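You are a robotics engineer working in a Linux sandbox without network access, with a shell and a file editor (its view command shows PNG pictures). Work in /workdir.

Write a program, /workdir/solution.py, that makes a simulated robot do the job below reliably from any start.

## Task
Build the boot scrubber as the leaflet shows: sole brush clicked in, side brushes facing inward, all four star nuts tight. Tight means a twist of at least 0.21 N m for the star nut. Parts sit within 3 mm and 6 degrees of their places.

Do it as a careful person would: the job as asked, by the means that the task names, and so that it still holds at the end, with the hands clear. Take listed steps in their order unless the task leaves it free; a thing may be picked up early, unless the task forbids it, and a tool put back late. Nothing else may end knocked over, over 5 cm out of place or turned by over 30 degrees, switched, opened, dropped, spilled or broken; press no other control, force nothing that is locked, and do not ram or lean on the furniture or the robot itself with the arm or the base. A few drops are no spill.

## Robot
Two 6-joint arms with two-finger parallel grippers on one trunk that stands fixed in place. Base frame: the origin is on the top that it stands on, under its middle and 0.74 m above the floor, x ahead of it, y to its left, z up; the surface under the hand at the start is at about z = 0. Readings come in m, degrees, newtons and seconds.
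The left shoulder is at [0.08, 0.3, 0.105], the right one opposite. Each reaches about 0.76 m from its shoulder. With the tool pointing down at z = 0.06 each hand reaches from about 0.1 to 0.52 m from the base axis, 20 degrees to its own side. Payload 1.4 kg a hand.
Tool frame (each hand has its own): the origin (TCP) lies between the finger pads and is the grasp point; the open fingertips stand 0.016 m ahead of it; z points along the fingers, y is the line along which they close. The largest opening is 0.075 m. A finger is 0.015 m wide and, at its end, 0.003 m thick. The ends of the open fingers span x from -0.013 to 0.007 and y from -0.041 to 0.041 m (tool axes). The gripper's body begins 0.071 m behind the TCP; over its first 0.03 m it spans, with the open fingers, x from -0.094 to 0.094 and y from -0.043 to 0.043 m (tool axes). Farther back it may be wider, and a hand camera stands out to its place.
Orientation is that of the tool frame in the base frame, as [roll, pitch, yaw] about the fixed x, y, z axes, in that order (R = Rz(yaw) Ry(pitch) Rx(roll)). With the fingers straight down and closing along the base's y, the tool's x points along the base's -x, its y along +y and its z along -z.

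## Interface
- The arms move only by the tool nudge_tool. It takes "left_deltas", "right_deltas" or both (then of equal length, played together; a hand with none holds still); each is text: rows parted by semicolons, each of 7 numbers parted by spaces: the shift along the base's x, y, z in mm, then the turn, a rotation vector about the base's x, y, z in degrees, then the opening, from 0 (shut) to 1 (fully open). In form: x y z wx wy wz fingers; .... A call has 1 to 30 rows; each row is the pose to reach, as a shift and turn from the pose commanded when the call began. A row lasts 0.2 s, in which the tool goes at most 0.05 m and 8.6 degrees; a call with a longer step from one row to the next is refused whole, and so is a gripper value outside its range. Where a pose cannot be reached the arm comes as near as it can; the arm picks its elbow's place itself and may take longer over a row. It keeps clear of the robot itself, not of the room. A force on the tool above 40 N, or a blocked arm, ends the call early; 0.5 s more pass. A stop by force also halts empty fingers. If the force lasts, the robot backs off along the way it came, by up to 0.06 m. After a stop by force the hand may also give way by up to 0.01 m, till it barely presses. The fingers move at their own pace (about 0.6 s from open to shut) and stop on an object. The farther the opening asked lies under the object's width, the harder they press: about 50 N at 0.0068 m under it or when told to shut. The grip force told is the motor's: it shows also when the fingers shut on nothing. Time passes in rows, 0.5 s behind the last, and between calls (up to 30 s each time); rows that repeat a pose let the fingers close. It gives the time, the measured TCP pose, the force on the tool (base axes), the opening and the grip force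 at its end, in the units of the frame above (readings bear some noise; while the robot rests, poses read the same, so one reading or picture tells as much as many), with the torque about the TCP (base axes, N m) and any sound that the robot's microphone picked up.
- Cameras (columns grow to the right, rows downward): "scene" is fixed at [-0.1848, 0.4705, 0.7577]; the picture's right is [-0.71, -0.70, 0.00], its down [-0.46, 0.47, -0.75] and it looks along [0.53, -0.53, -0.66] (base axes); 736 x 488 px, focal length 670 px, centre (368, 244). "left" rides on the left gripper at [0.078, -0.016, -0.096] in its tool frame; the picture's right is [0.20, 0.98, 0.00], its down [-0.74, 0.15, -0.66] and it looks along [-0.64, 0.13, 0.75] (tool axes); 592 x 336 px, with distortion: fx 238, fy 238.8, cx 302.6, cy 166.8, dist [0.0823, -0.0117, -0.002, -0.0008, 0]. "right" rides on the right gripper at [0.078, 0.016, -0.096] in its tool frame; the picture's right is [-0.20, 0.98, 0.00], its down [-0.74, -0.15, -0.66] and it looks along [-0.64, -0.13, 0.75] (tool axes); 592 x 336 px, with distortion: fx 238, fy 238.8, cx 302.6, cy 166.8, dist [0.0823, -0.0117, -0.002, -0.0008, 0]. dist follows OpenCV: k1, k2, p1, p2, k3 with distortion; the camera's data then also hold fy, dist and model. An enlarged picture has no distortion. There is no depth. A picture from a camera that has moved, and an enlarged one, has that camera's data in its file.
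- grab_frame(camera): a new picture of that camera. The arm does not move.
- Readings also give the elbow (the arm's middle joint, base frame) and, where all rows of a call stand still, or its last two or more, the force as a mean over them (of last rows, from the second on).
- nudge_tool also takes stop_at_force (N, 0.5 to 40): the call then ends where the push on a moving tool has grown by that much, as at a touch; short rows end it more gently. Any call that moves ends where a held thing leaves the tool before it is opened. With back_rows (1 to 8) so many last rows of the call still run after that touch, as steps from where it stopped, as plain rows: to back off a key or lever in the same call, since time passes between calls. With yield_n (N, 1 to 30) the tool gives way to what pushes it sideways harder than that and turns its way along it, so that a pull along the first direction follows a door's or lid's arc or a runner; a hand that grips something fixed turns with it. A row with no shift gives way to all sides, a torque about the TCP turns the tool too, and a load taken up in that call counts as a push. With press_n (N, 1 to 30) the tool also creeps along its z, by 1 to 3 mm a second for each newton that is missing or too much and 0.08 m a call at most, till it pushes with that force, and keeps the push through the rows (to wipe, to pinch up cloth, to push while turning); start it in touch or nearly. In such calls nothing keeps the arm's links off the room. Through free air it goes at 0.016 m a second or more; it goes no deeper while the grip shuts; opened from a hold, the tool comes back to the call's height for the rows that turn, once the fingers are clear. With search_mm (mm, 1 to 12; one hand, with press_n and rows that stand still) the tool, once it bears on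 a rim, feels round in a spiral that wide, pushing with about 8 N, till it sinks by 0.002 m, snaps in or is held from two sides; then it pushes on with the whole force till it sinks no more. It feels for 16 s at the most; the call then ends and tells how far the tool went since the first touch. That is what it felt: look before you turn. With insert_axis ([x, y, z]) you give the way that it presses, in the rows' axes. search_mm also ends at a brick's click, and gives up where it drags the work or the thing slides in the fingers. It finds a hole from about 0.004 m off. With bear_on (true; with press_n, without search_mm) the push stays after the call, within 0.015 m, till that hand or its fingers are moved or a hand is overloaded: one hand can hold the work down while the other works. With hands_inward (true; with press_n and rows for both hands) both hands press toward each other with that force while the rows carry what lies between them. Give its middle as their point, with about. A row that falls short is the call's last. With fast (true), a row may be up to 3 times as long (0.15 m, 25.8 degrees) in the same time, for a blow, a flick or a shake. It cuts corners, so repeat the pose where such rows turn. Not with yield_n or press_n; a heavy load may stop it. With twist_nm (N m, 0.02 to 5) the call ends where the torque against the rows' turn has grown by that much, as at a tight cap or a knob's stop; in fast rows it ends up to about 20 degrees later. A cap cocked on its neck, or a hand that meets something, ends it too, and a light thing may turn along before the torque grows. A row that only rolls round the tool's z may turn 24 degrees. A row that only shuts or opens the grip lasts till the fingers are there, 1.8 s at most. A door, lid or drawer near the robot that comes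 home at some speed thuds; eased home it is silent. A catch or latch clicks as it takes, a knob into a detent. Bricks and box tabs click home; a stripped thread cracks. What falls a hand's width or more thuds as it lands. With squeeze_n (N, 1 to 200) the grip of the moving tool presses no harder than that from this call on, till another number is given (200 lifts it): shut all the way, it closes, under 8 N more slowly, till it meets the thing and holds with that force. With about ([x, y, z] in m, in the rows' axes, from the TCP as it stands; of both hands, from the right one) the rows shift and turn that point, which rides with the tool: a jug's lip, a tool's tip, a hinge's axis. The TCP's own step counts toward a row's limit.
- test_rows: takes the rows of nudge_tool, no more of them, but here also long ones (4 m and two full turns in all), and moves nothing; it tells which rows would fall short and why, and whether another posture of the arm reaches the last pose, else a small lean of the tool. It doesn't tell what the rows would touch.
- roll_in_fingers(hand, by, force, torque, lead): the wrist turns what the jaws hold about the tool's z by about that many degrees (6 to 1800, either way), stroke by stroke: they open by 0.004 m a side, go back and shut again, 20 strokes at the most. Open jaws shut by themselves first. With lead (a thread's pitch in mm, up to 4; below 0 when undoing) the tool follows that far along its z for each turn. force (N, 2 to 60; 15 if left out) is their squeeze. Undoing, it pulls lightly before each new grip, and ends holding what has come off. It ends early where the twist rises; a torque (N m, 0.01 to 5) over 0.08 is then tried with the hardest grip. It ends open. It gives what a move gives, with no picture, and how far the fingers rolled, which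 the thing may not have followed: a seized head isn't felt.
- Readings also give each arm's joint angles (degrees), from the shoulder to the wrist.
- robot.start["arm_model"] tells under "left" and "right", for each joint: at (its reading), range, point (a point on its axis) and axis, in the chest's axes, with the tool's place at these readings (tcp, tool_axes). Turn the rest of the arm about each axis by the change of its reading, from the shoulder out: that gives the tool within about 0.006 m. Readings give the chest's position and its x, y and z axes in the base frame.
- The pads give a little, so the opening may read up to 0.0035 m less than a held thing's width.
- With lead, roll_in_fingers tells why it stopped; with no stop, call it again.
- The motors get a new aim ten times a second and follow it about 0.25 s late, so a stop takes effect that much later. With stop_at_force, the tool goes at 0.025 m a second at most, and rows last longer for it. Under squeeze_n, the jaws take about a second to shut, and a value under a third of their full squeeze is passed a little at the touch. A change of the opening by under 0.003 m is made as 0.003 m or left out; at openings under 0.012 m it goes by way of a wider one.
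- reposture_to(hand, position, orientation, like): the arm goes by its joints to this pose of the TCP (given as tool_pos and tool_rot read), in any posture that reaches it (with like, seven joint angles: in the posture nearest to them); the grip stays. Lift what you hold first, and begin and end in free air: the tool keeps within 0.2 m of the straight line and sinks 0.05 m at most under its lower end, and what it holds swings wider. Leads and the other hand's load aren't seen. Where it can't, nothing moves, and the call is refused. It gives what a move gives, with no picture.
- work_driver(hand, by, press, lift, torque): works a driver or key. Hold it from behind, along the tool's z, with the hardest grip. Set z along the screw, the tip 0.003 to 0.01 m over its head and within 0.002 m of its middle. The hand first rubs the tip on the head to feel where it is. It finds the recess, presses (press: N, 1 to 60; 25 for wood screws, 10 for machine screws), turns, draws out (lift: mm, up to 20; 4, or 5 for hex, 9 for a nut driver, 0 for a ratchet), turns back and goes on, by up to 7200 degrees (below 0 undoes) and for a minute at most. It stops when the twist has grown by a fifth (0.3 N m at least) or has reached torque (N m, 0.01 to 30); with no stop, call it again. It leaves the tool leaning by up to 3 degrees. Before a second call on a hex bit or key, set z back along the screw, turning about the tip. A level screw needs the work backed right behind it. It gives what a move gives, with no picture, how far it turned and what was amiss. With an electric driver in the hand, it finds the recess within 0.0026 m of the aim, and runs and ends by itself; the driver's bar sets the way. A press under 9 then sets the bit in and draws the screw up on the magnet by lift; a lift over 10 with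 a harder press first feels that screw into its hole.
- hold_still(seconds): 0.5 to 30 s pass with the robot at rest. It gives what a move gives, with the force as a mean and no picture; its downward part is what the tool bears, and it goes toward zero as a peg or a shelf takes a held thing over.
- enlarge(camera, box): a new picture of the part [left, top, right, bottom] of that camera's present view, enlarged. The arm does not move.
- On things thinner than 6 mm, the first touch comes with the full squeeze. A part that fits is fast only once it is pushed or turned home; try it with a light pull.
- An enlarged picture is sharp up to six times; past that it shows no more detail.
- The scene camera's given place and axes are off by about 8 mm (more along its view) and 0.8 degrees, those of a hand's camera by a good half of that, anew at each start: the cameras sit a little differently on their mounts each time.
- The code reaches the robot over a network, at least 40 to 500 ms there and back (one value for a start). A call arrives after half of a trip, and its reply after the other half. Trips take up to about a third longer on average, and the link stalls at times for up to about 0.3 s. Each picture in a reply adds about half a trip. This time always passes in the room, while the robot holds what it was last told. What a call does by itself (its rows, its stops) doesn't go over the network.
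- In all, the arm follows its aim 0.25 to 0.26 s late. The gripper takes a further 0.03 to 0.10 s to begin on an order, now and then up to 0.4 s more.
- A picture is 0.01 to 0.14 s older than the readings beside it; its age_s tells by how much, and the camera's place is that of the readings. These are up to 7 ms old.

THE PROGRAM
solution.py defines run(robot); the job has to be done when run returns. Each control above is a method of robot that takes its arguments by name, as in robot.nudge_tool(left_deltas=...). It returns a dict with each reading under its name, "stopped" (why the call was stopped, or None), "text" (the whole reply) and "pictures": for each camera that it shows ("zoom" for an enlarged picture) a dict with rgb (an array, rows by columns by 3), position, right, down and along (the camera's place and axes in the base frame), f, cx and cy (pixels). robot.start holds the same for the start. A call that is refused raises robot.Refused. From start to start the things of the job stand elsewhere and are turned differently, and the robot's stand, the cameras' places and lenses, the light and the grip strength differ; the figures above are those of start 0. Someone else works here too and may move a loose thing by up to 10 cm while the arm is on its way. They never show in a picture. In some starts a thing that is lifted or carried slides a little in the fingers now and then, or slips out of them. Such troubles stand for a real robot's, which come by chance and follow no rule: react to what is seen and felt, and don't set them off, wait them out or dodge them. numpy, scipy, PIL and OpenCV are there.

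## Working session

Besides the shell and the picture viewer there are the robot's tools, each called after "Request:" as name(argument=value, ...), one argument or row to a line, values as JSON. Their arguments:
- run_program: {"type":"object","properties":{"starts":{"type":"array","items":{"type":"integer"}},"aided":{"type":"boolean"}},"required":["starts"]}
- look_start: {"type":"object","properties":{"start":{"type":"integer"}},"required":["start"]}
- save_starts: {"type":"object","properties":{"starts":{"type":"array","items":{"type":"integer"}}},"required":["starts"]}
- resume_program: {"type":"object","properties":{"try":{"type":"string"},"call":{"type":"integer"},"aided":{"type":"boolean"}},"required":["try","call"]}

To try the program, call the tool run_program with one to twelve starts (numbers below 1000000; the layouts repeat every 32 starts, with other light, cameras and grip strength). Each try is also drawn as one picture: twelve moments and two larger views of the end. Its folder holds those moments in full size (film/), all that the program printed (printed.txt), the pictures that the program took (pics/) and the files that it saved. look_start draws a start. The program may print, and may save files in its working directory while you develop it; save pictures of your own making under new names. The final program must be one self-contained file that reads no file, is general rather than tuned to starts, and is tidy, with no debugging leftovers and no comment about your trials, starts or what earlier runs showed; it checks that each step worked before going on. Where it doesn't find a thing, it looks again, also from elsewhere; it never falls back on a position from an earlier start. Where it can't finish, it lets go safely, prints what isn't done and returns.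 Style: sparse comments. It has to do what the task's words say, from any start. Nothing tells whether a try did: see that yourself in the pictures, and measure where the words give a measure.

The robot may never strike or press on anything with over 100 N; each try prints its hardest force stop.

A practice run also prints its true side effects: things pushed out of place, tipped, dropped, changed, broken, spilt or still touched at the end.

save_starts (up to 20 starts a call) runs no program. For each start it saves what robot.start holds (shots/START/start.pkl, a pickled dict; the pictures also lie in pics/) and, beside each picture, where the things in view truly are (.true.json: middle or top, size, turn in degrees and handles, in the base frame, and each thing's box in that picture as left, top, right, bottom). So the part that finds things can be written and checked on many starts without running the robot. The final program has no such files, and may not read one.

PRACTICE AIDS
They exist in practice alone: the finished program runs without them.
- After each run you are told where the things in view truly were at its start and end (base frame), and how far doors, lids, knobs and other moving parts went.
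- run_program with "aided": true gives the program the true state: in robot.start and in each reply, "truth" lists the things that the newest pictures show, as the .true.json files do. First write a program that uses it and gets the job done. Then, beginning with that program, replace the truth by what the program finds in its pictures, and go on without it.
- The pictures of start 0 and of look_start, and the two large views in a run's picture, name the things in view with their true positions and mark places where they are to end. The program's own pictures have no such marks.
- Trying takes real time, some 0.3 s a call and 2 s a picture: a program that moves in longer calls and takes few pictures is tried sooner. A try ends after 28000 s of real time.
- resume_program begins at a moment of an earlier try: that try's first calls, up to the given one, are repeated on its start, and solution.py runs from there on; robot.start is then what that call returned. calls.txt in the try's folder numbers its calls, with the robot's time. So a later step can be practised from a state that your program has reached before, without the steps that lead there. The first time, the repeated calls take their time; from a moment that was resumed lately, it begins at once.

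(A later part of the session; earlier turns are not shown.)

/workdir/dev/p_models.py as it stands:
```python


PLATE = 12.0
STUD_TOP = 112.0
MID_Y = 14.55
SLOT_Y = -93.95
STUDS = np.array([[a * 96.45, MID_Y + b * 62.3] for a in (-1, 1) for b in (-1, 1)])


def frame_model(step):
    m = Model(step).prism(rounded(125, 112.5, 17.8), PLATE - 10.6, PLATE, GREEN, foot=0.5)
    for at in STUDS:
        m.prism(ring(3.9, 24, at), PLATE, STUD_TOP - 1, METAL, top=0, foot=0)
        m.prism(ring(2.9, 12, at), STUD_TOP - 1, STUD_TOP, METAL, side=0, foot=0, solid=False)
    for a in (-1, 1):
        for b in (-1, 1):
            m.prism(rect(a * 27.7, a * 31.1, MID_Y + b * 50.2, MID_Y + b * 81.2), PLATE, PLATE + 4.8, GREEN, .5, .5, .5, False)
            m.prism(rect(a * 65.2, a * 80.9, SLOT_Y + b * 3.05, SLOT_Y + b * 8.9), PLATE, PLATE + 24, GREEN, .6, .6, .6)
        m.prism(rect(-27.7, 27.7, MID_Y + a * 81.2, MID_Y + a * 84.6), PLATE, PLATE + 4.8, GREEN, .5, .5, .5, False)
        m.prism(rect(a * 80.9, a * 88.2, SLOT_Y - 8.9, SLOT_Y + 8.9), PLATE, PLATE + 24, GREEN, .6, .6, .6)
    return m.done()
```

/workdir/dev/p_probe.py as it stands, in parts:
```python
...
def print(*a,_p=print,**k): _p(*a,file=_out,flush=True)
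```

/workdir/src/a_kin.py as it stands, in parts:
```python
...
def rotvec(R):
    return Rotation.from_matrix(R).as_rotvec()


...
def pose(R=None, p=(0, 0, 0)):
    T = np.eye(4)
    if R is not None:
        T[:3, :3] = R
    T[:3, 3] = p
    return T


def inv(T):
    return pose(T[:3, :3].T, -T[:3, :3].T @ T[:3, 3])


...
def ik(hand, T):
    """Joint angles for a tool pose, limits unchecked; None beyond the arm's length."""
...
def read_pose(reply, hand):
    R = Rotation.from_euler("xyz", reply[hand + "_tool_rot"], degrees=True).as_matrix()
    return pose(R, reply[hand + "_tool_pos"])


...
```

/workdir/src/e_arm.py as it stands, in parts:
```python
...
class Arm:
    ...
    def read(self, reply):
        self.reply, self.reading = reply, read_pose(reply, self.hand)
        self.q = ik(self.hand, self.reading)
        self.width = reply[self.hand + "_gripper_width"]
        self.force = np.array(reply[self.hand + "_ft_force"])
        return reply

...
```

```bash
cd /workdir && cat src/f_cell.py src/h_job.py; cat dev/hooks.py dev/y1.py dev/y2.py dev/offline.py build.sh
```

```text
# ---------------------------------------------------------------- the work cell

class Cell:
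    """What is known of the room, with looking and free moves."""

    def __init__(self, robot):
        self.robot = robot
        self.cal = Calibration(robot.start)
        self.arms = {h: Arm(robot, h, self.cal) for h in HANDS}
        self.gains = {name: grey_balance(pic["rgb"]) for name, pic in robot.start["pictures"].items()}
        self.lens = {name: View(pic, self.gains[name]) for name, pic in robot.start["pictures"].items()}
        self.frame, self.things = Thing("frame", np.eye(4)), []
        self.rng = np.random.default_rng(1)

    def other(self, arm):
        return self.arms[HANDS[arm.hand == "left"]]

    def standing(self, skip=()):
        held = [arm.held for arm in self.arms.values()]
        return [t for t in [self.frame] + self.things if t not in held and t not in skip]

    def clearance(self, arm, q, opening=None, held=True, skip=(), more=(), within=0.02):
        P, r = arm.balls(q, opening, held)
        least = min(within, (P[:, 2] - r).min(), FIXTURES.gap(P[:-3], r[:-3], within))
        low, high = (P - r[:, None]).min(0) - within, (P + r[:, None]).max(0) + within
        for t in [*self.standing(skip), *more]:
            middle = t.middle()
            if np.linalg.norm(middle - np.clip(middle, low, high)) < np.linalg.norm(t.shape.high - t.shape.middle):
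                least = min(least, t.shape.gap(apply(inv(t.T), P), r, within))
        return least

    def arm_gap(self, arm, q):
        other = self.other(arm)
        (P, r), (Q, s) = arm.balls(q), other.balls(other.aim)
        P, r, Q, s = P[r > 0.009], r[r > 0.009], Q[s > 0.009], s[s > 0.009]
        return (np.linalg.norm(P[:, None] - Q, axis=2) - r[:, None] - s).min() - 0.03

    def hub(self, arm, heading, roll, radius=0.3, height=0.21):
        """Joints for a drawn-in pose above everything on the table."""
        p = BASE[arm.hand] * [1, 1, 0] + rz(heading) @ [radius, 0, height]
        q = ik(arm.hand, pose(tool_down(heading, (0.3 + 2 * (height - 0.15) + max(radius - 0.35, 0) * 1.5)), p))
        return np.r_[q[:5], roll]

    def raised(self, arm, q, by):
        T = shifted(arm.cal.tool(arm.hand, q), UP * by)
        for lean in (0, 0.15, 0.3, 0.45, 0.6):
            up = arm.cal.joints(arm.hand, pose(rz(q[0]) @ ry(-lean) @ rz(-q[0]) @ T[:3, :3], T[:3, 3]))
            if margin(up) > 1:
                return up
        return q

    def route(self, arm, goal, room):
        ends = [(fk(arm.hand, q), min(self.clearance(arm, q, within=room), self.arm_gap(arm, q))) for q in (arm.aim, goal)]
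        known = {}

        def free(a, b):
            key = (a.tobytes(), b.tobytes())
            if key not in known:
                n = int(np.abs(b - a) @ [0.5, 0.45, 0.4, 0.25, 0.2, 0.1] / 0.02) + 2
                known[key] = all(clear(a + (b - a) * u) for u in self.rng.permutation(n)[:, None] / n + 1 / n)
            return known[key]

        def clear(q):
            T = fk(arm.hand, q)
            need = min(room, *(gap - 0.002 + 0.12 * apart(T, E)[0] for E, gap in ends))
            return self.clearance(arm, q, within=room) >= need and self.arm_gap(arm, q) >= need

        def vias(q):
            return [q] + [self.raised(arm, q, by) for by in (0.04, 0.08, 0.14)]

        paths = [[a, b, goal] for a in vias(arm.aim) for b in vias(goal)]
        for size in ((0.38, 0.2), (0.3, 0.21), (0.3, 0.28)):
            hubs = [self.hub(arm, q[0], q[5], *size) for q in (arm.aim, goal)]
            paths += [[a, *hubs, b, goal] for a in vias(arm.aim) for b in vias(goal)]
        paths.sort(key=lambda path: np.abs(np.diff([arm.aim] + path, axis=0)).max(1).sum())
        for path in paths:
            legs = [(a, b) for a, b in zip([arm.aim] + path, path) if np.abs(a - b).max() > 1e-9]
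            if all(free(a, b) for a, b in legs):
                return [b for _, b in legs]
        return None

    def travel(self, arm, goal, room=0.018):
        """Moves through free air to joints or to a tool pose."""
        goal = arm.joints(goal) if goal.ndim == 2 else goal
        path = self.route(arm, goal, room)
        if path is None and not self.parked(self.other(arm)):
            self.park(self.other(arm))
            path = self.route(arm, goal, room)
        if path is None:
            path = self.route(arm, goal, room / 3)
        if path is None:
            raise Failed("no free way for the %s arm" % arm.hand)
        if path:
            arm.sweep(path)

    def rest(self, arm):
        return self.hub(arm, arm.side * 1.15, 0, 0.24, 0.22)

    def parked(self, arm):
        return np.abs(arm.aim - self.rest(arm)).max() < 0.02

    def park(self, arm):
        path = self.route(arm, self.rest(arm), 0.018) or self.route(arm, self.rest(arm), 0.006)
        if path:
            arm.sweep(path)

    def look(self, name, around=None):
        """A picture with the calibrated pose; enlarged so as to show the given points, if any."""
        arm, lens = self.arms.get(name), self.lens[name]
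        lens.T = self.cal.camera(name, arm and arm.q)[0]
        if around is None:
            reply = self.robot.grab_frame(camera=name)
        else:
            uv = np.clip(lens.project(around), 0, lens.size)
            size = np.full(2, min(max(np.ptp(uv, axis=0) / lens.size), 1)).clip(1 / 6) * lens.size
            low = np.clip((uv.min(0) + uv.max(0) - size) / 2, 0, lens.size - size)
            reply = self.robot.enlarge(camera=name, box=[int(v) for v in (*low, *(low + size))])
        view = View(next(iter(reply["pictures"].values())), self.gains[name])
        view.name, view.q = name, None
        if arm:
            view.q = ik(name, view.T @ inv(self.cal.mount[name]))
            view.q = view.q + PLAY * np.tanh((ik(name, arm.sent) - arm.lean_into(arm.aim) - view.q) / 0.004)
        self.place_view(view)
        return view

    def place_view(self, view):
        view.T = self.cal.camera(view.name, view.q)[0]
        if view.name in HANDS:
            view.tool = self.cal.tool(view.name, view.q)
            view.hides = self.arms[view.name].shapes(view.tool)

    def in_the_way(self, view, but):
        hides = [(t.shape, t.T) for t in self.standing([but]) if t.kind != "wall"]
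        arm = self.arms.get(view.name)
        if arm and arm.held not in (None, but):
            hides.append((arm.held.shape, view.tool @ arm.in_hand))
        return hides

    def sight_frame(self, view, need=0.4):
        """Fits the frame in a view and learns from it; gives its pose as this view has it, or None."""
        cov = self.cal.spread(view.name, view.q)
        sd = np.sqrt(np.diag(cov))
        start = np.clip(2.5 * (sd[:3].max() + 0.12 * sd[3:].max()), 0.004, 0.035)
        reaches = [r for r in (0.035, 0.025, 0.018, 0.012, 0.008, 0.005, 0.003) if r < start * 1.3] + [0.002, 0.001, 0.001]
        fit = Fit([view], self.frame.shape, self.cal.frame(), cov, reaches, self.in_the_way(view, self.frame))
        if fit.support < need:
            return None
        M = inv(view.T) @ fit.T
        measured = fit.T @ twist(np.linalg.solve(fit.info + 25 * np.eye(6), np.linalg.solve(cov, fit.x)))
        self.cal.add(view.name, view.q, inv(view.T) @ measured, fit.info)
        self.frame.T = self.cal.frame()
        self.place_view(view)
        return view.T @ M

    def viewpoints(self, arm, count):
        """Joint poses from which the hand's camera shows the frame."""
        middle, out = apply(self.frame.T, [0, 0, 0.02]), []
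        for _ in range(6000):
            heading = np.arctan2(*(middle - BASE[arm.hand])[1::-1]) + self.rng.uniform(-0.7, 0.7)
            q = self.hub(arm, heading, self.rng.uniform(-1.8, 1.8), self.rng.uniform(0.2, 0.48), self.rng.uniform(0.17, 0.23))
            q[3:5] += self.rng.uniform(-0.4, 0.4, 2)
            if margin(q) < 3:
                continue
            T = self.cal.tool(arm.hand, q)
            d = apply(inv(T @ self.cal.eye(arm.hand)), middle)
            if T[2, 3] > 0.17 and d[2] > 0.15 and abs(d[0] / d[2]) < 0.5 and -0.45 < d[1] / d[2] < -0.1:
                if self.clearance(arm, q, within=0.05) > 0.04 and self.arm_gap(arm, q) > 0.03:
                    out.append(q)
                    if len(out) == count:
                        break
        return out

    def calibrate(self, arm, wanted=7):
        poses, good = self.viewpoints(arm, 60), 0
        for _ in range(min(wanted + 5, len(poses))):
            def gain(q):
                M, J, noise = self.cal.frame_in_view(arm.hand, q)
                blur = np.diag([0.001] * 3 + [0.006] * 3) ** 2 * np.linalg.norm(M[:3, 3]) ** 2 + noise
                worth = np.linalg.slogdet(np.eye(6) + np.linalg.solve(blur, J @ self.cal.cov @ J.T))[1]
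                return worth - 0.8 * np.abs(q - arm.aim).max()
            q = poses.pop(int(np.argmax([gain(q) for q in poses])))
            self.travel(arm, q, 0.018 if good > 2 else 0.035)
            good += self.sight_frame(self.look(arm.hand)) is not None
            if good == wanted:
                return
        if good < 3:
            raise Failed("the %s hand's camera doesn't find the frame" % arm.hand)


# ---------------------------------------------------------------- picking and fitting

HOVER = 0.06
ABOVE = 0.012
SMALL = ("sleeve", "nut")


class Job(Cell):
    def openings(self, kind):
        return [min(WIDTH[kind] + extra, OPEN) for extra in (0.024, 0.016, 0.01)]

    def hover(self, kind, G):
        return G @ pose(None, [0 if kind in SMALL else 0.025, 0, -HOVER])

    def rate(self, arm, poses, kind, opening, skip=(), more=()):
        """The cost of passing through these tool poses, by joint margins and clearance."""
        qs = [self.cal.joints(arm.hand, T) for T in poses]
        spare = min(map(margin, qs))
        if spare < 1.5:
            return np.inf
        room = min(self.clearance(arm, q, opening, False, skip, more, 0.012) for q in qs)
        return np.inf if room < 0.001 else 8 / spare + 0.004 / room

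    def rate_pick(self, arm, kind, G, skip=(), more=()):
        """The cost of taking a part at tool pose G, and the opening for it."""
        if margin(self.cal.joints(arm.hand, shifted(G, UP * 0.03))) < 1:
            return np.inf, 0
        best = np.inf, 0
        for k, opening in enumerate(self.openings(kind)):
            cost = self.rate(arm, [G, backed(G, 0.02), backed(G, 0.045), self.hover(kind, G)], kind, opening, skip, more) + 0.7 * k
            best = min(best, (cost, opening))
            if cost < 2:
                break
        return best

    def rate_seat(self, arm, kind, G, skip):
        poses = [shifted(G, UP * (ENTRY[kind] + ABOVE)), shifted(G, UP * ENTRY[kind] / 2), G, backed(G, 0.03)]
        return self.rate(arm, poses, kind, WIDTH[kind] + 0.01, skip)

    def free_seats(self, kind):
        taken = [t.seat for t in self.things if t.kind == kind]
        return [k for k in range(len(SEATS[kind])) if k not in taken]

    def best_seat(self, arm, thing, grip):
        """The cheapest (cost, seat, the part's pose on the frame) for a part held this way."""
        return min(((self.rate_seat(arm, thing.kind, self.frame.T @ SEATS[thing.kind][k] @ S @ grip, [thing]), k, SEATS[thing.kind][k] @ S)
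                    for k in self.free_seats(thing.kind) for S in ALIKE[thing.kind]), key=lambda o: o[0])

    def ways_to_pick(self, thing):
        """(cost, arm, the turn of the part, grip, opening), cheapest first."""
        ways = []
        for arm in self.arms.values():
            for grip, cost in GRIPS[thing.kind]:
                rated = [(*self.rate_pick(arm, thing.kind, thing.T @ S @ grip), S) for S in ALIKE[thing.kind]]
                more, opening, S = min(rated, key=lambda o: o[0])
                if more < np.inf:
                    ways.append((cost + more, arm, S, grip, opening))
        return sorted(ways, key=lambda way: way[0])

    def plan(self, thing):
        best = None
        for cost, arm, S, grip, opening in self.ways_to_pick(thing):
            if best is None or cost + 0.5 < best[0]:
                total = cost + self.best_seat(arm, thing, grip)[0]
                if total < (best[0] if best else np.inf):
                    best = total, arm, S, grip, opening
        return best

    def sight_thing(self, arm, thing, doubt=0.008):
        shape = thing.shape
        small = thing.kind in ("sleeve", "nut")
        around = thing.middle() + np.vstack([np.eye(3), -np.eye(3)]) * 0.04 if small else None
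        view = self.look(arm.hand, around)
        spread = [doubt, doubt, 0.0015, 0.005, 0.005, 0.3 if thing.kind == "nut" else 0.05]
        hides = self.in_the_way(view, thing)
        starts = [np.r_[np.zeros(5), a] for a in ((0, 0.3, -0.3) if thing.kind == "nut" else (0,))]
        fit = max((Fit([view], shape, thing.T, spread, reaches, hides, x) for x in starts
                   for reaches in ([0.012, 0.008, 0.005, 0.003, 0.002, 0.001, 0.001], [0.005, 0.003, 0.002, 0.001, 0.001])),
                  key=lambda f: f.support)
        return fit

    def sight_held(self, arm, view):
        thing = arm.held
        A = adjoint(inv(arm.in_hand))
        spread = A @ np.diag([0.002, 0.001, 0.002, 0.01, 0.03, 0.01]) ** 2 @ A.T
        fit = Fit([view], thing.shape, view.tool @ arm.in_hand, spread, [0.004, 0.003, 0.002, 0.001, 0.001])
        arm.in_hand = inv(view.tool) @ fit.T
        return fit

    def pick(self, thing, arm, S, grip, opening):
        self.park(self.other(arm))
        thing.T = thing.T @ S
        arm.opening = opening
        self.travel(arm, self.hover(thing.kind, thing.T @ grip))
        fit = self.sight_thing(arm, thing)
        if fit.support < 0.3:
            raise Failed("the %s isn't where it was" % thing.kind)
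        thing.T = fit.T if thing.kind != "sleeve" else fit.T @ pose(rz(-fit.x[5]))
        G = thing.T @ grip
        arm.settle(backed(G, 0.045))
        arm.glide(G)
        arm.grip(0)
        if abs(arm.width - WIDTH[thing.kind]) > 0.006:
            raise Failed("the %s isn't between the fingers" % thing.kind)
        arm.held, arm.in_hand = thing, inv(arm.tool()) @ thing.T
        arm.in_hand[1, 3] = inv(grip)[1, 3]
        arm.glide(shifted(arm.aimed(), UP * 0.028))

    def line_up(self, arm, place):
        """Brings the held part to rest just above its way in; gives the frame as the hand sees it."""
        thing, F = arm.held, self.frame.T
        above = shifted(place, UP * (ENTRY[thing.kind] + ABOVE))
        self.travel(arm, shifted(F @ above @ inv(arm.in_hand), UP * 0.0))
        for _ in range(4):
            arm.settle(F @ above @ inv(arm.in_hand))
            view = self.look(arm.hand)
            seen = self.sight_frame(view, 0.3)
            F = F if seen is None else seen
            small = thing.kind in ("sleeve", "nut")
            if small:
                view = self.look(arm.hand, apply(view.tool @ arm.in_hand, thing.shape.middle) + np.vstack([np.eye(3), -np.eye(3)]) * 0.035)
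            self.sight_held(arm, view)
            if small:
                arm.in_hand = arm.in_hand @ pose(rz(-yaw_of(inv(F @ above) @ view.tool @ arm.in_hand)))
            d, a = apart(F @ above, view.tool @ arm.in_hand)
            if d < 0.001 and a < 0.4 * DEG:
                break
        return F

    def let_go(self, arm, T):
        thing = arm.held
        arm.grip(WIDTH[thing.kind] + 0.012)
        thing.T, arm.held = T, None
        arm.glide(backed(arm.aimed(), 0.035), 0.008)


# ======== dev only
import pickle, time, os, builtins
np.set_printoptions(precision=2,suppress=True,linewidth=200)
_out=open('out.txt','w');_t=[0];_c=[0];_k=[0];os.makedirs('o',exist_ok=True)
def print(*a,**k): builtins.print('%d|%d'%(_c[0],_t[0]),*a,file=_out,flush=True)
class Logged:
    def __init__(s,r): s.r=r;s.start=r.start;s.Refused=r.Refused;s.truth=r.start.get('truth');s.last=r.start
    def __getattr__(s,name):
        def f(**k):
            r=getattr(s.r,name)(**k);_c[0]+=1;_t[0]=r.get('time_s',_t[0]);s.last=r
            if 'truth' in r: s.truth=r['truth']
            for a in r:
                if 'reach' in a or 'sound' in a or 'hear' in a: print('   !',a,r[a])
            if r.get('stopped'): print('   ! stopped',r['stopped'])
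            return r
        return f
def v6(T): x=untwist(T);return np.r_[x[:3]*1000,x[3:]/DEG]
def overlay(view,items,tag):
    sc=1.5;im=cv2.resize(view.rgb[:,:,::-1],None,fx=sc,fy=sc,interpolation=cv2.INTER_CUBIC)
    for shape,T,hides in items:
        e=edge_profiles(view,shape,T,3,hides)
        for u in ([] if e is None else e['uv']):
            u=np.round((u+.5)*sc-.5).astype(int);im[u[1],u[0]]=(0,0,255);im[u[1],u[0]+1]=(0,255,255)
    _k[0]+=1;name='o/%03d_%s.jpg'%(_c[0],tag.replace(' ',''));cv2.imwrite(name,im,[1,88])
def wrapm(cls,name,after):
    f=getattr(cls,name)
    def g(s,*a,**k):
        t=time.process_time();r=f(s,*a,**k);after(s,r,time.process_time()-t,*a,**k);return r
    setattr(cls,name,g)
_fits=[]
wrapm(Fit,'__init__',lambda s,r,dt,*a,**k:_fits.append(s) or (len(_fits)>50 and _fits.pop(0)))
def _sf(s,r,dt,view,*a,**k):
    f=_fits[-1];print(' frame',view.name,'sup %.2f'%f.support,f.count,'x',np.r_[f.x[:3]*1000,f.x[3:]/DEG],'sd',np.sqrt(np.diag(f.cov))[:3]*1000,'' if r is not None else 'REJECTED')
    overlay(view,[(s.frame.shape,r if r is not None else f.T,s.in_the_way(view,s.frame))],'frame')
wrapm(Cell,'sight_frame',_sf)
_views=[]
wrapm(Cell,'look',lambda s,r,dt,*a,**k:_views.append(r) or (len(_views)>5 and _views.pop(0)))
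def _st(s,f,dt,arm,thing,*a,**k):
    print(' thing',thing.kind,'sup %.2f'%f.support,f.count,'x',np.r_[f.x[:3]*1000,f.x[3:]/DEG],'sd',np.sqrt(np.diag(f.cov))[:3]*1000);overlay(_views[-1],[(thing.shape,f.T,s.in_the_way(_views[-1],thing))],thing.kind)
wrapm(Job,'sight_thing',_st)
def _sh(s,f,dt,arm,view,*a,**k):
    print(' held sup %.2f'%f.support,f.count,'x',np.r_[f.x[:3]*1000,f.x[3:]/DEG],'sd',np.sqrt(np.diag(f.cov))*np.r_[[1000]*3,[57]*3]);overlay(view,[(arm.held.shape,f.T,())],'held')
wrapm(Job,'sight_held',_sh)
def show(arm,tag=''):
    print(' ',tag,arm.hand,'at',arm.tool()[:3,3]*1000,'err',(arm.tool()[:3,3]-arm.aimed()[:3,3])*1000,'dq',(arm.q-arm.aim)/DEG,'F',arm.force,'M',arm.reply[arm.hand+'_ft_torque'],'w %.1f'%(arm.width*1000))
for _n in('settle','glide','grip'): wrapm(Arm,_n,lambda s,r,dt,*a,_n=_n,**k:show(s,_n))
wrapm(Job,'plan',lambda s,r,dt,t:print('plan',t.kind,t.middle()*1000,r and (round(r[0],1),r[1].hand,'lean %.0f'%(np.arcsin(-r[3][2,0])/DEG),r[4]),'cpu %.1f'%dt))
wrapm(Cell,'route',lambda s,r,dt,*a:(r is None or dt>1) and print('  route',r and len(r),'cpu %.1f'%dt))
wrapm(Cell,'calibrate',lambda s,r,dt,arm,*a:print('cal',arm.hand,s.cal.errors(arm.hand)*np.r_[[57.3]*6,[1000]*6,[57.3]*5],'frame',s.cal.x[:3]*[1000,1000,57.3],'cpu %.1f'%dt))
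NAMES={'scrubber frame':'frame','spacer sleeve':'sleeve','star nut':'nut','slotted stand':'stand','long peg board':'board'}
def from_truth(job):
    job.robot.grab_frame(camera='scene');job.things=[]
    for t in job.robot.truth:
        kind=NAMES.get(t['name'],t['name']);T=pose(rz(t['yaw']*DEG),[*t['centre'][:2],t['foot_top_z'][0]])
        if kind=='frame': job.frame.T=T;job.cal.loosen(0,T)
        elif kind=='leaflet': job.things+=[Thing(kind,T@mm(0,-96.5,0)),Thing('wall',T@mm(0,100,0))]
        elif kind in SHAPES: job.things.append(Thing(kind,T))
def tell(job,name):
    job.robot.grab_frame(camera='scene');tr=job.robot.truth
    f=[t for t in tr if t['name']=='scrubber frame'][0];F=pose(rz(job.cal.x[2]),[*f['centre'][:2],0])
    print('TRUTH frame',f['centre'],f['yaw'],[(apply(inv(F),t['centre'])*1000,t['yaw']-f['yaw'],t['tilt'],t['foot_top_z']) for t in tr if NAMES.get(t['name'],t['name'])==name and np.linalg.norm(apply(inv(F),t['centre'])[:2])<.16])
def push(arm,T,force,rows=8):
    q=arm.joints(T)
    arm.play([q]*(rows+2),[arm.lean_into(q,-UP*(force-4*max(0,1-(k+1)/rows)*(force>0))) for k in range(rows+2)]);show(arm,'push %g'%force)
def run(robot):
    robot=Logged(robot);job=Job(robot)
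    from_truth(job)
    for arm in job.arms.values(): job.park(arm)
    from_truth(job)
    job.sight_frame(job.look('scene'));job.sight_frame(job.look('scene',apply(job.frame.T,job.frame.shape.corners)*1.0))
    for arm in job.arms.values(): job.calibrate(arm);job.park(arm)
    for kind in('sole brush','scraper bar','sleeve','side brush'):
      for thing in [t for t in job.things if t.kind==kind]:
        plan=job.plan(thing)
        if plan is None: continue
        _,arm,S,grip,opening=plan
        job.pick(thing,arm,S,grip,opening)
        _,k,place=job.best_seat(arm,thing,inv(arm.in_hand))
        for attempt in range(5):
            F=job.line_up(arm,place);G=F@place@inv(arm.in_hand);e=ENTRY[kind]
            arm.glide(shifted(G,UP*max(e-.008,-.002)),.002)
            job.look(arm.hand);depth=e-(arm.tool()[2,3]-G[2,3]);print('ENTER',kind,attempt,'depth %.1f'%(depth*1000))
            if depth>(.001 if e<.01 else .004): break
            arm.glide(shifted(G,UP*(e+ABOVE)))
        if e>.01: arm.glide(G)
        for f in((5,10,14,18,22,26) if kind=='sole brush' else (5,)):
            push(arm,G,f,3)
            if arm.heard: break
        arm.heard=[]
        push(arm,G,0,3)
        job.let_go(arm,job.frame.T@place);thing.seat=k
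        job.look(arm.hand);tell(job,kind);job.cal.loosen(.0005)
def run(robot):
    robot=Logged(robot);job=Job(robot);from_truth(job)
    for arm in job.arms.values(): job.park(arm)
    arm=job.arms['right'];rng=np.random.default_rng(0)
    alt=lambda n,k=1:(-1.)**(np.arange(n)//k)
    pats={'A':np.linspace(1.5,.4,12)*alt(12),'B':np.linspace(1.5,.2,20)*alt(20),'C':np.linspace(1.2,.3,28)*alt(28),'D':np.linspace(.9,.3,24)*alt(24,2),'E':np.linspace(1.9,.5,20)*alt(20),'F':np.linspace(1.1,.5,14)*alt(14)}
    res={k:[] for k in pats};dq={k:[] for k in pats}
    for i in range(8):
        q0=job.hub(arm,rng.uniform(-.4,.4),rng.uniform(-1.2,1.2),rng.uniform(.3,.42),.16)
        job.travel(arm,q0)
        for k in rng.permutation(list(pats)):
            q=q0+rng.normal(size=6)*.4*DEG;s=np.r_[pats[k],0]
            arm.play([q]*len(s),s[:,None]*SHAKE);T=fk('right',q);res[k].append((arm.reading[:3,3]-T[:3,3])*1000);dq[k].append((arm.q-q)/DEG)
        A=arm.reading;v=robot.grab_frame(camera='right')['pictures']['right'];C=View(v,1).T@inv(job.cal.mount['right']);arm.read(robot.hold_still(seconds=1));v=robot.grab_frame(camera='right')['pictures']['right'];D=View(v,1).T@inv(job.cal.mount['right'])
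        print('cam-read',(C-A)[:3,3]*1000,'later-read',(arm.reading-A)[:3,3]*1000,'cam2-cam',(D-C)[:3,3]*1000)
    for k in pats: print(k,'mean',np.mean(res[k],0),'sd',np.std(res[k],0),'q mean',np.mean(dq[k],0),'sd',np.std(dq[k],0))
    job.sight_frame(job.look('scene'));job.calibrate(arm);arm.grip(0)
    F=job.frame.T;s=np.sign(apply(inv(F),BASE['right'])[0])
    for rep in range(2):
      for name,p in(('plate',[s*.06,.0145,.015]),('table',[s*.15,.0145,0]),('plate',[0,.0145,.015])):
        p=apply(F,p);T=pose(tool_down(np.arctan2(*(p-BASE['right'])[1::-1]),.1),p+UP*.0166)
        if job.clearance(arm,arm.joints(shifted(T,UP*.01)))<.004: continue
        job.travel(arm,shifted(T,UP*.03));arm.glide(T);zs=[]
        for f in(4,8,12):
            q=arm.joints(T);arm.play([q]*3,arm.lean_into(q,-UP*f));zs.append(((arm.tool()-T)[2,3]*1000,arm.force[2]))
        print('PROBE',name,np.array(zs).T.ravel());arm.glide(shifted(T,UP*.03))
import pickle,sys,os
os.chdir('/tmp');exec(open('/workdir/solution.py').read())
def print(*a,**k): builtins.print(*a)
class Fake:
    Refused=KeyError
    def __init__(s,n):
        import json
        s.start=pickle.load(open(f'/workdir/shots/{n}/start.pkl','rb'));s.truth=json.load(open(f'/workdir/shots/{n}/pics/000_scene.true.json'))['things']
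    def grab_frame(s,**k): pass
if __name__=='__main__':
  for n in map(int,sys.argv[1:]):
    job=Job(Fake(n));from_truth(job);print('=====',n)
    for arm in job.arms.values():
        print('park',len(job.route(arm,job.rest(arm),.018) or []),job.rest(arm)/DEG);arm.aim=job.rest(arm)
    for arm in job.arms.values(): t=time.time();print(len(job.viewpoints(arm,60)),time.time()-t)
    for kind in GRIPS:
        for t in job.things:
            if t.kind==kind:
                p=job.plan(t)
                if p: _,t.seat,place=job.best_seat(p[1],t,p[3]);t.T=job.frame.T@place
#!/bin/bash
# ./build.sh [dev files...]  -> solution.py
cd /workdir; cat src/*.py "$@" > solution.py; python3 -m py_compile solution.py && wc -l solution.py
```

```bash
cd /workdir && ls runs runs/015_start1 runs/015_start1/pics | head -80; sed -n 1,12p runs/015_start1/calls.txt | cut -c1-300; cat runs/015_start1/pics/$(ls runs/015_start1/pics | grep json | grep -v true | sed -n 6p); cat dev/tools.py
```

```text
runs:
002_start1
004_start0
005_start0
006_start0
007_start13
007_start16
007_start18
007_start21
008_start10
008_start13
008_start21
008_start3
009_start10
009_start3
010_start3
011_start2
012_start5
013_start10
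013_start2
014_start1
014_start10
014_start2
015_start1
015_start14
015_start8

runs/015_start1:
calls.txt
film
film.png
o
out.txt
pics
printed.txt
solution.py

runs/015_start1/pics:
000_left.json
000_left.png
000_right.json
000_right.png
000_scene.json
000_scene.png
001_scene.json
001_scene.png
015_right.json
015_right.png
018_right.json
018_right.png
030_right.json
030_right.png
032_right.json
032_right.png
045_right.json
045_right.png
047_right.json
047_right.png
058_right.json
058_right.png
061_right.json
061_right.png
072_right.json
072_right.png
074_right.json
074_right.png
085_right.json
085_right.png
087_right.json
087_right.png
097_right.json
097_right.png
099_right.json
099_right.png
109_right.json
109_right.png
111_right.json
111_right.png
112_scene.json
112_scene.png
1 0.1 s grab_frame
2 3.6 s nudge_tool
3 7.0 s nudge_tool
4 11.1 s nudge_tool
5 16.0 s nudge_tool
6 20.9 s nudge_tool
7 27.4 s nudge_tool
8 30.8 s nudge_tool
9 36.5 s nudge_tool
10 40.1 s nudge_tool
11 40.3 s grab_frame
12 42.1 s hold_still
{"position": [0.2708, -0.3295, 0.2287], "right": [-0.4126, 0.9044, -0.1086], "down": [0.4567, 0.3085, 0.8344], "along": [0.7881, 0.2947, -0.5404], "f": 238.0, "cx": 302.6, "cy": 166.8, "fy": 238.8, "dist": [0.0823, -0.0117, -0.002, -0.0008, 0], "model": "radial", "age_s": 0.025}import json,glob,pickle,os,sys
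for _f in ('p_kin','p_vis'): exec(open(f'/workdir/dev/{_f}.py').read())
np.set_printoptions(precision=3,suppress=True,linewidth=200)
def loadpic(f):
    p=json.load(open(f[:-4]+'.json'));p['rgb']=cv2.imread(f)[:,:,::-1].copy();return p
def loadview(f,cam=None):
    d=os.path.dirname(f)
    if cam is None: cam=f[:-4].split('_')[-1]
    if cam=='zoom': cam='scene'
    return View(loadpic(f),grey_balance(loadpic(f'{d}/000_{cam}.png')['rgb']))
def things(s,name=None):
    return [t for t in json.load(open(f'/workdir/shots/{s%32}/pics/000_scene.true.json'))['things'] if name in(None,t['name'])]
def tpose(t): return pose(rz(np.radians(t['yaw'])),[*t['centre'][:2],t['foot_top_z'][0]])
def draw(view,items,scale=1,im=None):
    if im is None: im=cv2.resize(view.rgb[:,:,::-1],None,fx=scale,fy=scale,interpolation=cv2.INTER_CUBIC)
    for model,M,*h in items:
        e=edge_profiles(view,model,M,3,h[0] if h else ())
        if e is None: continue
        for u in e['uv']:
            u=np.round((u+.5)*scale-.5).astype(int); im[u[1],u[0]]=(0,0,255) if scale<2 else (0,0,255); im[u[1],u[0]+1]=(0,255,255)
    return im
def save(name,ims,cols):
    ims=list(ims);h=max(x.shape[0] for x in ims);w=max(x.shape[1] for x in ims)
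    ims=[np.pad(x,((0,h-x.shape[0]),(0,w-x.shape[1]),(0,0))) for x in ims]
    while len(ims)%cols: ims.append(np.zeros_like(ims[0]))
    cv2.imwrite(f'/workdir/dev/v/{name}.png',np.vstack([np.hstack(ims[i:i+cols]) for i in range(0,len(ims),cols)]))
exec(open('/workdir/dev/p_models.py').read())
def runlog(run):
    """log entries with e['file'] set for pictures"""
    L=pickle.load(open(f'/workdir/runs/{run}/log.pkl','rb'))
    files=[f for f in sorted(glob.glob(f'/workdir/runs/{run}/pics/*.png')) if not os.path.basename(f).startswith('000')]
    P=[e for e in L if e['name'] in('grab_frame','enlarge')]
    assert len(P)==len(files),(len(P),len(files))
    for e,f in zip(P,files): e['file']=f
    return L
```

View /workdir/start0/pics/000_scene.png

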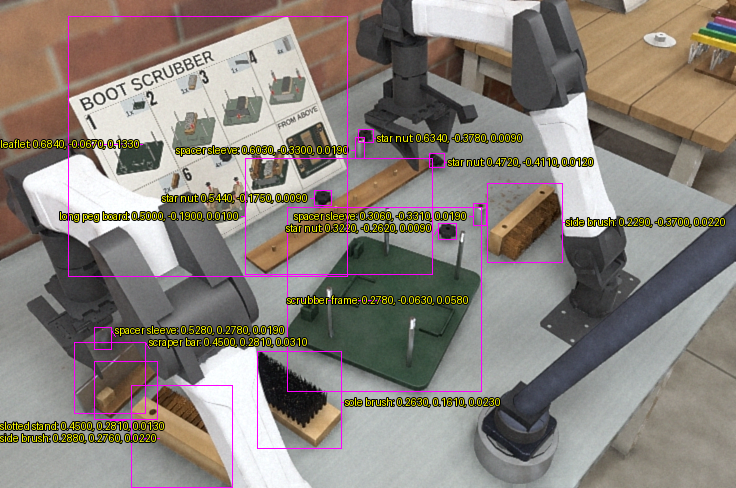

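```bash
cd /workdir && cat > dev/t13.py <<'E'
exec(open('/workdir/dev/tools.py').read())
from scipy.spatial.transform import Rotation as Ro
for run in ('008_start10','009_start3'):
    try: L=pickle.load(open(f'/workdir/runs/{run}/log.pkl','rb'))
    except Exception as e: print(e);continue
    last=None;n=0
    for e in L:
        r=e.get('reply',e.get('r',None))
        if n==0: print(e.keys());n=1
        if e['name'] in('grab_frame','enlarge') and n<3: print({k:(v if k!='reply' else list(v)) for k,v in e.items()});n+=1
E
python3 dev/t13.py | cut -c1-1500; cat dev/p_probe.py | head -30
```

```text
dict_keys(['n', 'name', 'args', 'reply', 'cmd', 'state', 'dt'])
{'n': 4, 'name': 'grab_frame', 'args': {'camera': 'left'}, 'reply': ['stopped', 'text', 'taken', 'truth', 'pics'], 'cmd': {'left': array([[-0.855, -0.442,  0.271,  0.199],
       [-0.519,  0.722, -0.458,  0.065],
       [ 0.007, -0.533, -0.846,  0.187],
       [ 0.   ,  0.   ,  0.   ,  1.   ]]), 'right': array([[-0.487,  0.841,  0.235,  0.2  ],
       [ 0.758,  0.54 , -0.366, -0.52 ],
       [-0.435,  0.   , -0.9  ,  0.2  ],
       [ 0.   ,  0.   ,  0.   ,  1.   ]])}, 'state': {'stopped': None, 'time_s': 11.4, 'left_tool_pos': [0.2006, 0.064, 0.1871], 'left_tool_rot': [-148.2, 0.0, -148.5], 'left_ft_force': [-0.1, -0.6, 0.2], 'left_ft_torque': [0.05, -0.03, 0.01], 'left_gripper_width': 0.075, 'left_finger_force': 0.1, 'left_joint angles': [46.2, -25.7, 0.0, 118.3, 56.2, 83.5, 79.5], 'left_elbow': [-0.0049, 0.368, 0.343], 'right_tool_pos': [0.2005, -0.5206, 0.2015], 'right_tool_rot': [-179.5, 24.9, 122.6], 'right_ft_force': [-0.2, -0.2, 1.0], 'right_ft_torque': [0.05, 0.03, -0.05], 'right_gripper_width': 0.075, 'right_finger_force': 0.1, 'right_joint angles': [-57.2, -13.1, 0.0, 99.4, 68.9, 90.5, 0.2], 'right_elbow':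 [0.038, -0.2661, 0.3619], "left joints allow a turn about the tool's z of": [210.0, -30.0], 'chest position': [0.0, 0.0, 0.105], 'chest axes': [[1.0, 0.0, 0.0], [0.0, 1.0, 0.0], [0.0, 0.0, 1.0]]}, 'dt': 0.43869996070861816}
{'n': 6, 'name': 'grab_frame', 'args': {'camera': 'left'}, 'reply': ['stopped', 'text', 'taken', 'truth', 'pics'], 'cmd': {'left': array([[-0.855, -0.442,  0.271,  0.199],
       [-0.519,  0.722, -0.458,  0.065],
       [ 0.007, -0.533, -0.846,  0.187],
       [ 0.   ,  0.   ,  0.   ,  1.   ]]), 'right': array([[-0.487,  0.841,  0.235,  0.2  ],
       [ 0.758,  0.54 , -0.366, -0.52 ],
       [-0.435,  0.   , -0.9  ,  0.2  ],
       [ 0.   ,  0.   ,  0.   ,  1.   ]])}, 'state': {'stopped': None, 'time_s': 13.4, 'left_tool_pos': [0.1955, 0.0673, 0.1805], 'left_tool_rot': [-149.4, -0.1, -149.0], 'left_ft_force': [-0.1, 0.7, -0.1], 'left_ft_torque': [0.04, 0.04, -0.02], 'left_gripper_width': 0.075, 'left_finger_force': 0.0, 'left_joint angles': [46.6, -26.1, 0.0, 119.5, 56.6, 83.6, 79.3], 'left_elbow': [-0.0061, 0.3699, 0.3422], 'right_tool_pos': [0.2005, -0.5206, 0.2015], 'right_tool_rot': [-179.5, 24.9, 122.6], 'right_ft_force': [1.1, 0.1, 0.8], 'right_ft_torque': [-0.01, -0.02, 0.0], 'right_gripper_width': 0.075, 'right_finger_force': 0.1, 'right_joint angles': [-57.2, -13.1, 0.0, 99.4, 68.9, 90.5, 0.2], 'right_elbow': [0.038, -0.2661, 0.3619], "left joints allow a turn about the tool's z of": [210.0, -30.0], 'chest position': [0.0, 0.0, 0.105], 'chest axes': [[1.0, 0.0, 0.0], [0.0, 1.0, 0.0], [0.0, 0.0, 1.0]]}, 'dt': 0.5441269874572754}
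dict_keys(['n', 'name', 'args', 'reply', 'cmd', 'state', 'dt'])
import pickle, time
np.set_printoptions(precision=4,suppress=True,linewidth=200)
LOG=[]
class Rob:
    def __init__(s,robot):
        s.r=robot; s.last=robot.start
        s.cmd={h:read_pose(s.last,h) for h in HANDS}; s.grip={h:min(1,s.last[h+'_gripper_width']/.0749) for h in HANDS}; s.n=0
    def call(s,name,**k):
        t=time.time()
        r=getattr(s.r,name)(**k); s.n+=1
        if 'left_tool_pos' in r: s.last=r
        e={a:b for a,b in r.items() if a!='pictures'}; e['pics']={c:{a:b for a,b in p.items() if a!='rgb'} for c,p in r['pictures'].items()}
        LOG.append(dict(n=s.n,name=name,args=k,reply=e,cmd={h:s.cmd[h].copy() for h in HANDS},state={a:b for a,b in s.last.items() if a not in('pictures','truth','text')},dt=time.time()-t))
        pickle.dump(LOG,open('log.pkl','wb'))
        return r
    def T(s,h): return read_pose(s.last,h)
    def rows(s,h,Ts,grip=None,**k):
        if grip is not None: s.grip[h]=grip
        for i in range(0,len(Ts),30):
            C=s.cmd[h]; part=Ts[i:i+30]
            txt=';'.join(' '.join('%.3f'%v for v in [*(T[:3,3]-C[:3,3])*1000,*np.degrees(rotvec(T[:3,:3]@C[:3,:3].T)),s.grip[h]]) for T in part)
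            s.cmd[h]=part[-1].copy()
            r=s.call('nudge_tool',**{h+'_deltas':txt},**k)
            for a in r:
                if 'reach' in a or 'sound' in a: print('   !',a,r[a])
            if r['stopped']:
                print('   stopped',r['stopped']); s.cmd[h]=s.T(h); break
        return r
    def joint(s,h,T,grip=None,step=.03,**k):
        q0,q1=ik(h,s.cmd[h]),ik(h,T)
```

```bash
cd /workdir && cat > dev/t13.py <<'E'
exec(open('/workdir/dev/tools.py').read())
from scipy.spatial.transform import Rotation as Ro
for run in ('008_start10','008_start13'):
    L=pickle.load(open(f'/workdir/runs/{run}/log.pkl','rb'))
    for e in L:
        if e['name'] in('grab_frame',) and e['args']['camera']!='scene':
            h=e['args']['camera'];p=e['reply']['pics'][h];C=pose(np.array([p['right'],p['down'],p['along']]).T,p['position'])
            T=read_pose(e['state'],h);M=inv(T)@C
            qa=np.array(e['state'][h+'_joint angles']);q=np.degrees(ik(h,T))
            print(run,h,M[:3,3]*1000,np.degrees(rotvec(M[:3,:3])).round(1),q.round(0),e['state']['time_s'],e['reply']['taken'])
E
python3 dev/t13.py | cut -c1-200|head -60
```

```text
008_start10 left [ 77.389 -15.3   -96.645] [-34.3 -27.9  74.7] [-46. -26. 118.  56.  -6. -80.] 11.4 
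008_start10 left [ 77.174 -15.564 -96.826] [-34.3 -27.9  74.6] [-47. -26. 119.  57.  -6. -79.] 13.4 
008_start10 left [ 77.551 -15.639 -96.394] [-34.4 -27.9  74.7] [-46. -27. 119.  55.  -8. -80.] 15.4 
008_start10 left [ 77.179 -15.383 -96.494] [-34.3 -28.   74.7] [-35.   4.  92.  76.  -0. -76.] 17.2 
008_start10 left [ 77.312 -15.674 -96.415] [-34.4 -27.9  74.7] [-38. -11. 107.  60.  -4. -74.] 18.8 
008_start10 left [ 77.843 -15.423 -96.341] [-34.4 -27.9  74.7] [-38.  15.  80.  71.  -0. -65.] 20.4 
008_start10 left [ 77.346 -15.506 -96.18 ] [-34.4 -27.9  74.7] [-39.  17.  78.  72.   0. -65.] 22.4 
008_start10 left [ 77.785 -15.492 -96.347] [-34.3 -27.9  74.7] [-38.  15.  79.  72.   1. -65.] 24.4 
008_start10 left [ 77.828 -15.143 -96.527] [-34.4 -27.9  74.6] [-31. -20. 103.  73. -10. -31.] 26.5 
008_start10 left [ 79.196 -15.71  -96.208] [-34.3 -28.   74.6] [-58.   4.  84.  83.  12.  24.] 29.9 
008_start10 left [ 78.949 -15.765 -96.322] [-34.3 -27.9  74.6] [-43.  -3.  96.  73.   2.  41.] 31.5 
008_start10 left [ 79.289 -15.976 -95.992] [-34.3 -27.9  74.6] [-43.  -4.  97.  72.   1.  41.] 33.5 
008_start10 left [ 78.7   -15.737 -96.17 ] [-34.3 -27.9  74.6] [-43.  -3.  95.  73.   2.  42.] 35.5 
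008_start10 left [ 79.297 -16.333 -96.108] [-34.4 -28.   74.6] [-51. -10. 106.  57.  11.  49.] 37.1 
008_start10 left [ 79.312 -16.043 -96.529] [-34.3 -28.   74.6] [-51.   7.  85.  69.   6.  50.] 38.5 
008_start10 left [ 79.324 -15.622 -96.309] [-34.4 -28.   74.7] [-30. -26. 108.  72.   3.  51.] 40.9 
008_start10 left [ 79.452 -15.844 -96.155] [-34.4 -28.   74.7] [-30. -26. 109.  72.   2.  51.] 42.9 
008_start10 left [ 79.144 -15.761 -96.189] [-34.3 -27.9  74.6] [-30. -27. 108.  73.   3.  51.] 44.9 
008_start10 left [ 79.381 -16.435 -96.258] [-34.4 -28.   74.6] [-58.  -6.  99.  75.   5.  54.] 46.9 
008_start10 left [ 79.272 -16.712 -96.295] [-34.4 -28.   74.6] [-48. -17. 108.  74.   5.  61.] 48.5 
008_start10 right [ 77.929  16.918 -97.765] [-29.6 -36.3  96.8] [ 55.   1. 101.  50.  -1. -90.] 60.3 
008_start10 right [ 78.046  16.383 -98.141] [-29.6 -36.2  96.8] [ 56.   0. 101.  48.  -2. -90.] 62.3 
008_start10 right [ 78.016  16.837 -97.892] [-29.6 -36.2  96.8] [ 55.   3. 101.  50.  -1. -91.] 64.3 
008_start10 right [ 79.041  17.155 -97.421] [-29.6 -36.3  96.9] [ 51.  20.  67.  69.  -2. -89.] 65.9 
008_start10 right [ 78.027  16.738 -97.734] [-29.6 -36.3  96.8] [ 61.  -5.  97.  74.  -2. -84.] 68.1 
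008_start10 right [ 78.089  16.627 -98.089] [-29.6 -36.2  96.8] [ 52.  -4. 101.  59.  -4. -78.] 69.7 
008_start10 right [ 78.331  16.65  -97.949] [-29.6 -36.2  96.8] [ 51.  -4. 102.  59.  -4. -78.] 71.7 
008_start10 right [ 78.175  16.872 -97.731] [-29.5 -36.2  96.8] [ 51.  -5. 102.  57.  -3. -78.] 73.7 
008_start10 right [ 78.315  16.876 -97.807] [-29.6 -36.3  96.8] [ 51.  -8. 108.  57.  -4. -76.] 74.9 
008_start10 right [ 78.172  16.529 -97.884] [-29.6 -36.2  96.8] [ 55. -16. 108.  61.  -6. -68.] 76.2 
008_start10 right [ 78.587  16.777 -97.783] [-29.5 -36.2  96.8] [ 46.  32.  47.  83.   2. -54.] 78.4 
008_start10 right [ 78.771  16.739 -97.953] [-29.6 -36.2  96.8] [ 46.  32.  47.  83.   3. -54.] 80.4 
008_start10 right [ 78.373  16.748 -97.698] [-29.6 -36.2  96.8] [ 45.  34.  48.  83.   2. -55.] 82.4 
008_start10 right [ 78.158  16.515 -97.532] [-29.6 -36.1  96.8] [ 55.  14.  79.  62.  -6. -52.] 83.8 
008_start10 right [ 78.941  16.837 -97.807] [-29.5 -36.2  96.8] [ 51.  10.  85.  67.   2. -25.] 85.8 
008_start10 right [ 78.813  16.914 -97.931] [-29.5 -36.1  96.8] [ 48.   9.  79.  82.  16. -20.] 87.4 
008_start10 right [ 78.924  17.241 -97.657] [-29.5 -36.2  96.8] [ 48.   8.  79.  83.  16. -19.] 89.4 
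008_start10 right [ 79.192  17.132 -97.586] [-29.6 -36.2  96.9] [ 48.   9.  78.  82.  17. -20.] 91.4 
008_start10 right [ 78.977  15.672 -97.511] [-29.5 -36.2  96.8] [56. -1. 92. 64.  5. 70.] 94.8 
008_start10 right [ 78.77   15.417 -97.494] [-29.5 -36.2  96.8] [55.  4. 89. 77.  2. 85.] 96.5 
008_start13 left [ 77.205 -16.057 -95.913] [-34.5 -27.9  74.7] [-36.  -6. 101.  76.  -0. -75.] 10.9 
008_start13 left [ 77.286 -16.428 -96.196] [-34.4 -27.9  74.7] [-36.  -5. 101.  76.  -0. -74.] 12.7 
008_start13 left [ 77.271 -16.231 -96.053] [-34.4 -28.   74.7] [-36.  -4. 101.  77.   1. -76.] 14.6 
008_start13 left [ 77.268 -16.208 -96.244] [-34.3 -28.   74.6] [-37. -22. 108.  67.  -6. -73.] 16.0 
008_start13 left [ 77.457 -16.427 -96.402] [-34.3 -28.   74.7] [-39. -21. 113.  62.  -6. -72.] 17.2 
008_start13 left [ 77.628 -16.189 -96.161] [-34.3 -28.   74.7] [-39.   5.  91.  69.  -0. -65.] 18.6 
008_start13 left [ 77.371 -16.132 -96.217] [-34.3 -27.9  74.7] [-40.   5.  90.  69.   1. -64.] 20.5 
008_start13 left [ 77.681 -16.098 -96.478] [-34.3 -28.   74.7] [-40.   7.  90.  71.   0. -65.] 22.3 
008_start13 left [ 78.299 -15.448 -95.988] [-34.4 -27.9  74.6] [-49. -14. 103.  80.   5.  14.] 25.5 
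008_start13 left [ 78.329 -15.948 -96.3  ] [-34.4 -27.9  74.6] [-46. -14. 104.  75.   2.  39.] 26.9 
008_start13 left [ 78.541 -15.773 -95.807] [-34.4 -27.9  74.7] [-55. -20. 112.  61.  12.  46.] 28.4 
008_start13 left [ 78.683 -15.502 -96.106] [-34.4 -28.   74.7] [-56. -20. 112.  61.  12.  46.] 30.2 
008_start13 left [ 78.685 -15.605 -96.004] [-34.4 -27.9  74.7] [-56. -20. 114.  59.  13.  47.] 32.0 
008_start13 left [ 78.629 -15.438 -95.914] [-34.4 -28.   74.7] [-32. -35. 113.  77.   5.  47.] 33.9 
008_start13 left [ 78.504 -15.643 -96.252] [-34.4 -27.9  74.7] [-54.  -3.  94.  70.   5.  49.] 36.1 
008_start13 left [ 78.729 -15.706 -96.24 ] [-34.4 -28.   74.7] [-63. -14. 105.  77.   5.  52.] 37.7 
008_start13 left [ 78.706 -15.938 -96.317] [-34.4 -27.9  74.7] [-63. -14. 105.  77.   5.  52.] 39.5 
008_start13 left [ 78.883 -15.956 -96.09 ] [-34.4 -27.9  74.6] [-64. -15. 106.  78.   6.  53.] 41.4 
008_start13 left [ 79.047 -15.537 -96.005] [-34.4 -27.9  74.7] [-52. -26. 114.  78.   6.  57.] 42.8 
008_start13 left [ 78.901 -16.053 -96.161] [-34.4 -28.   74.7] [-57. -30. 116.  77.   6.  74.] 44.2 
```

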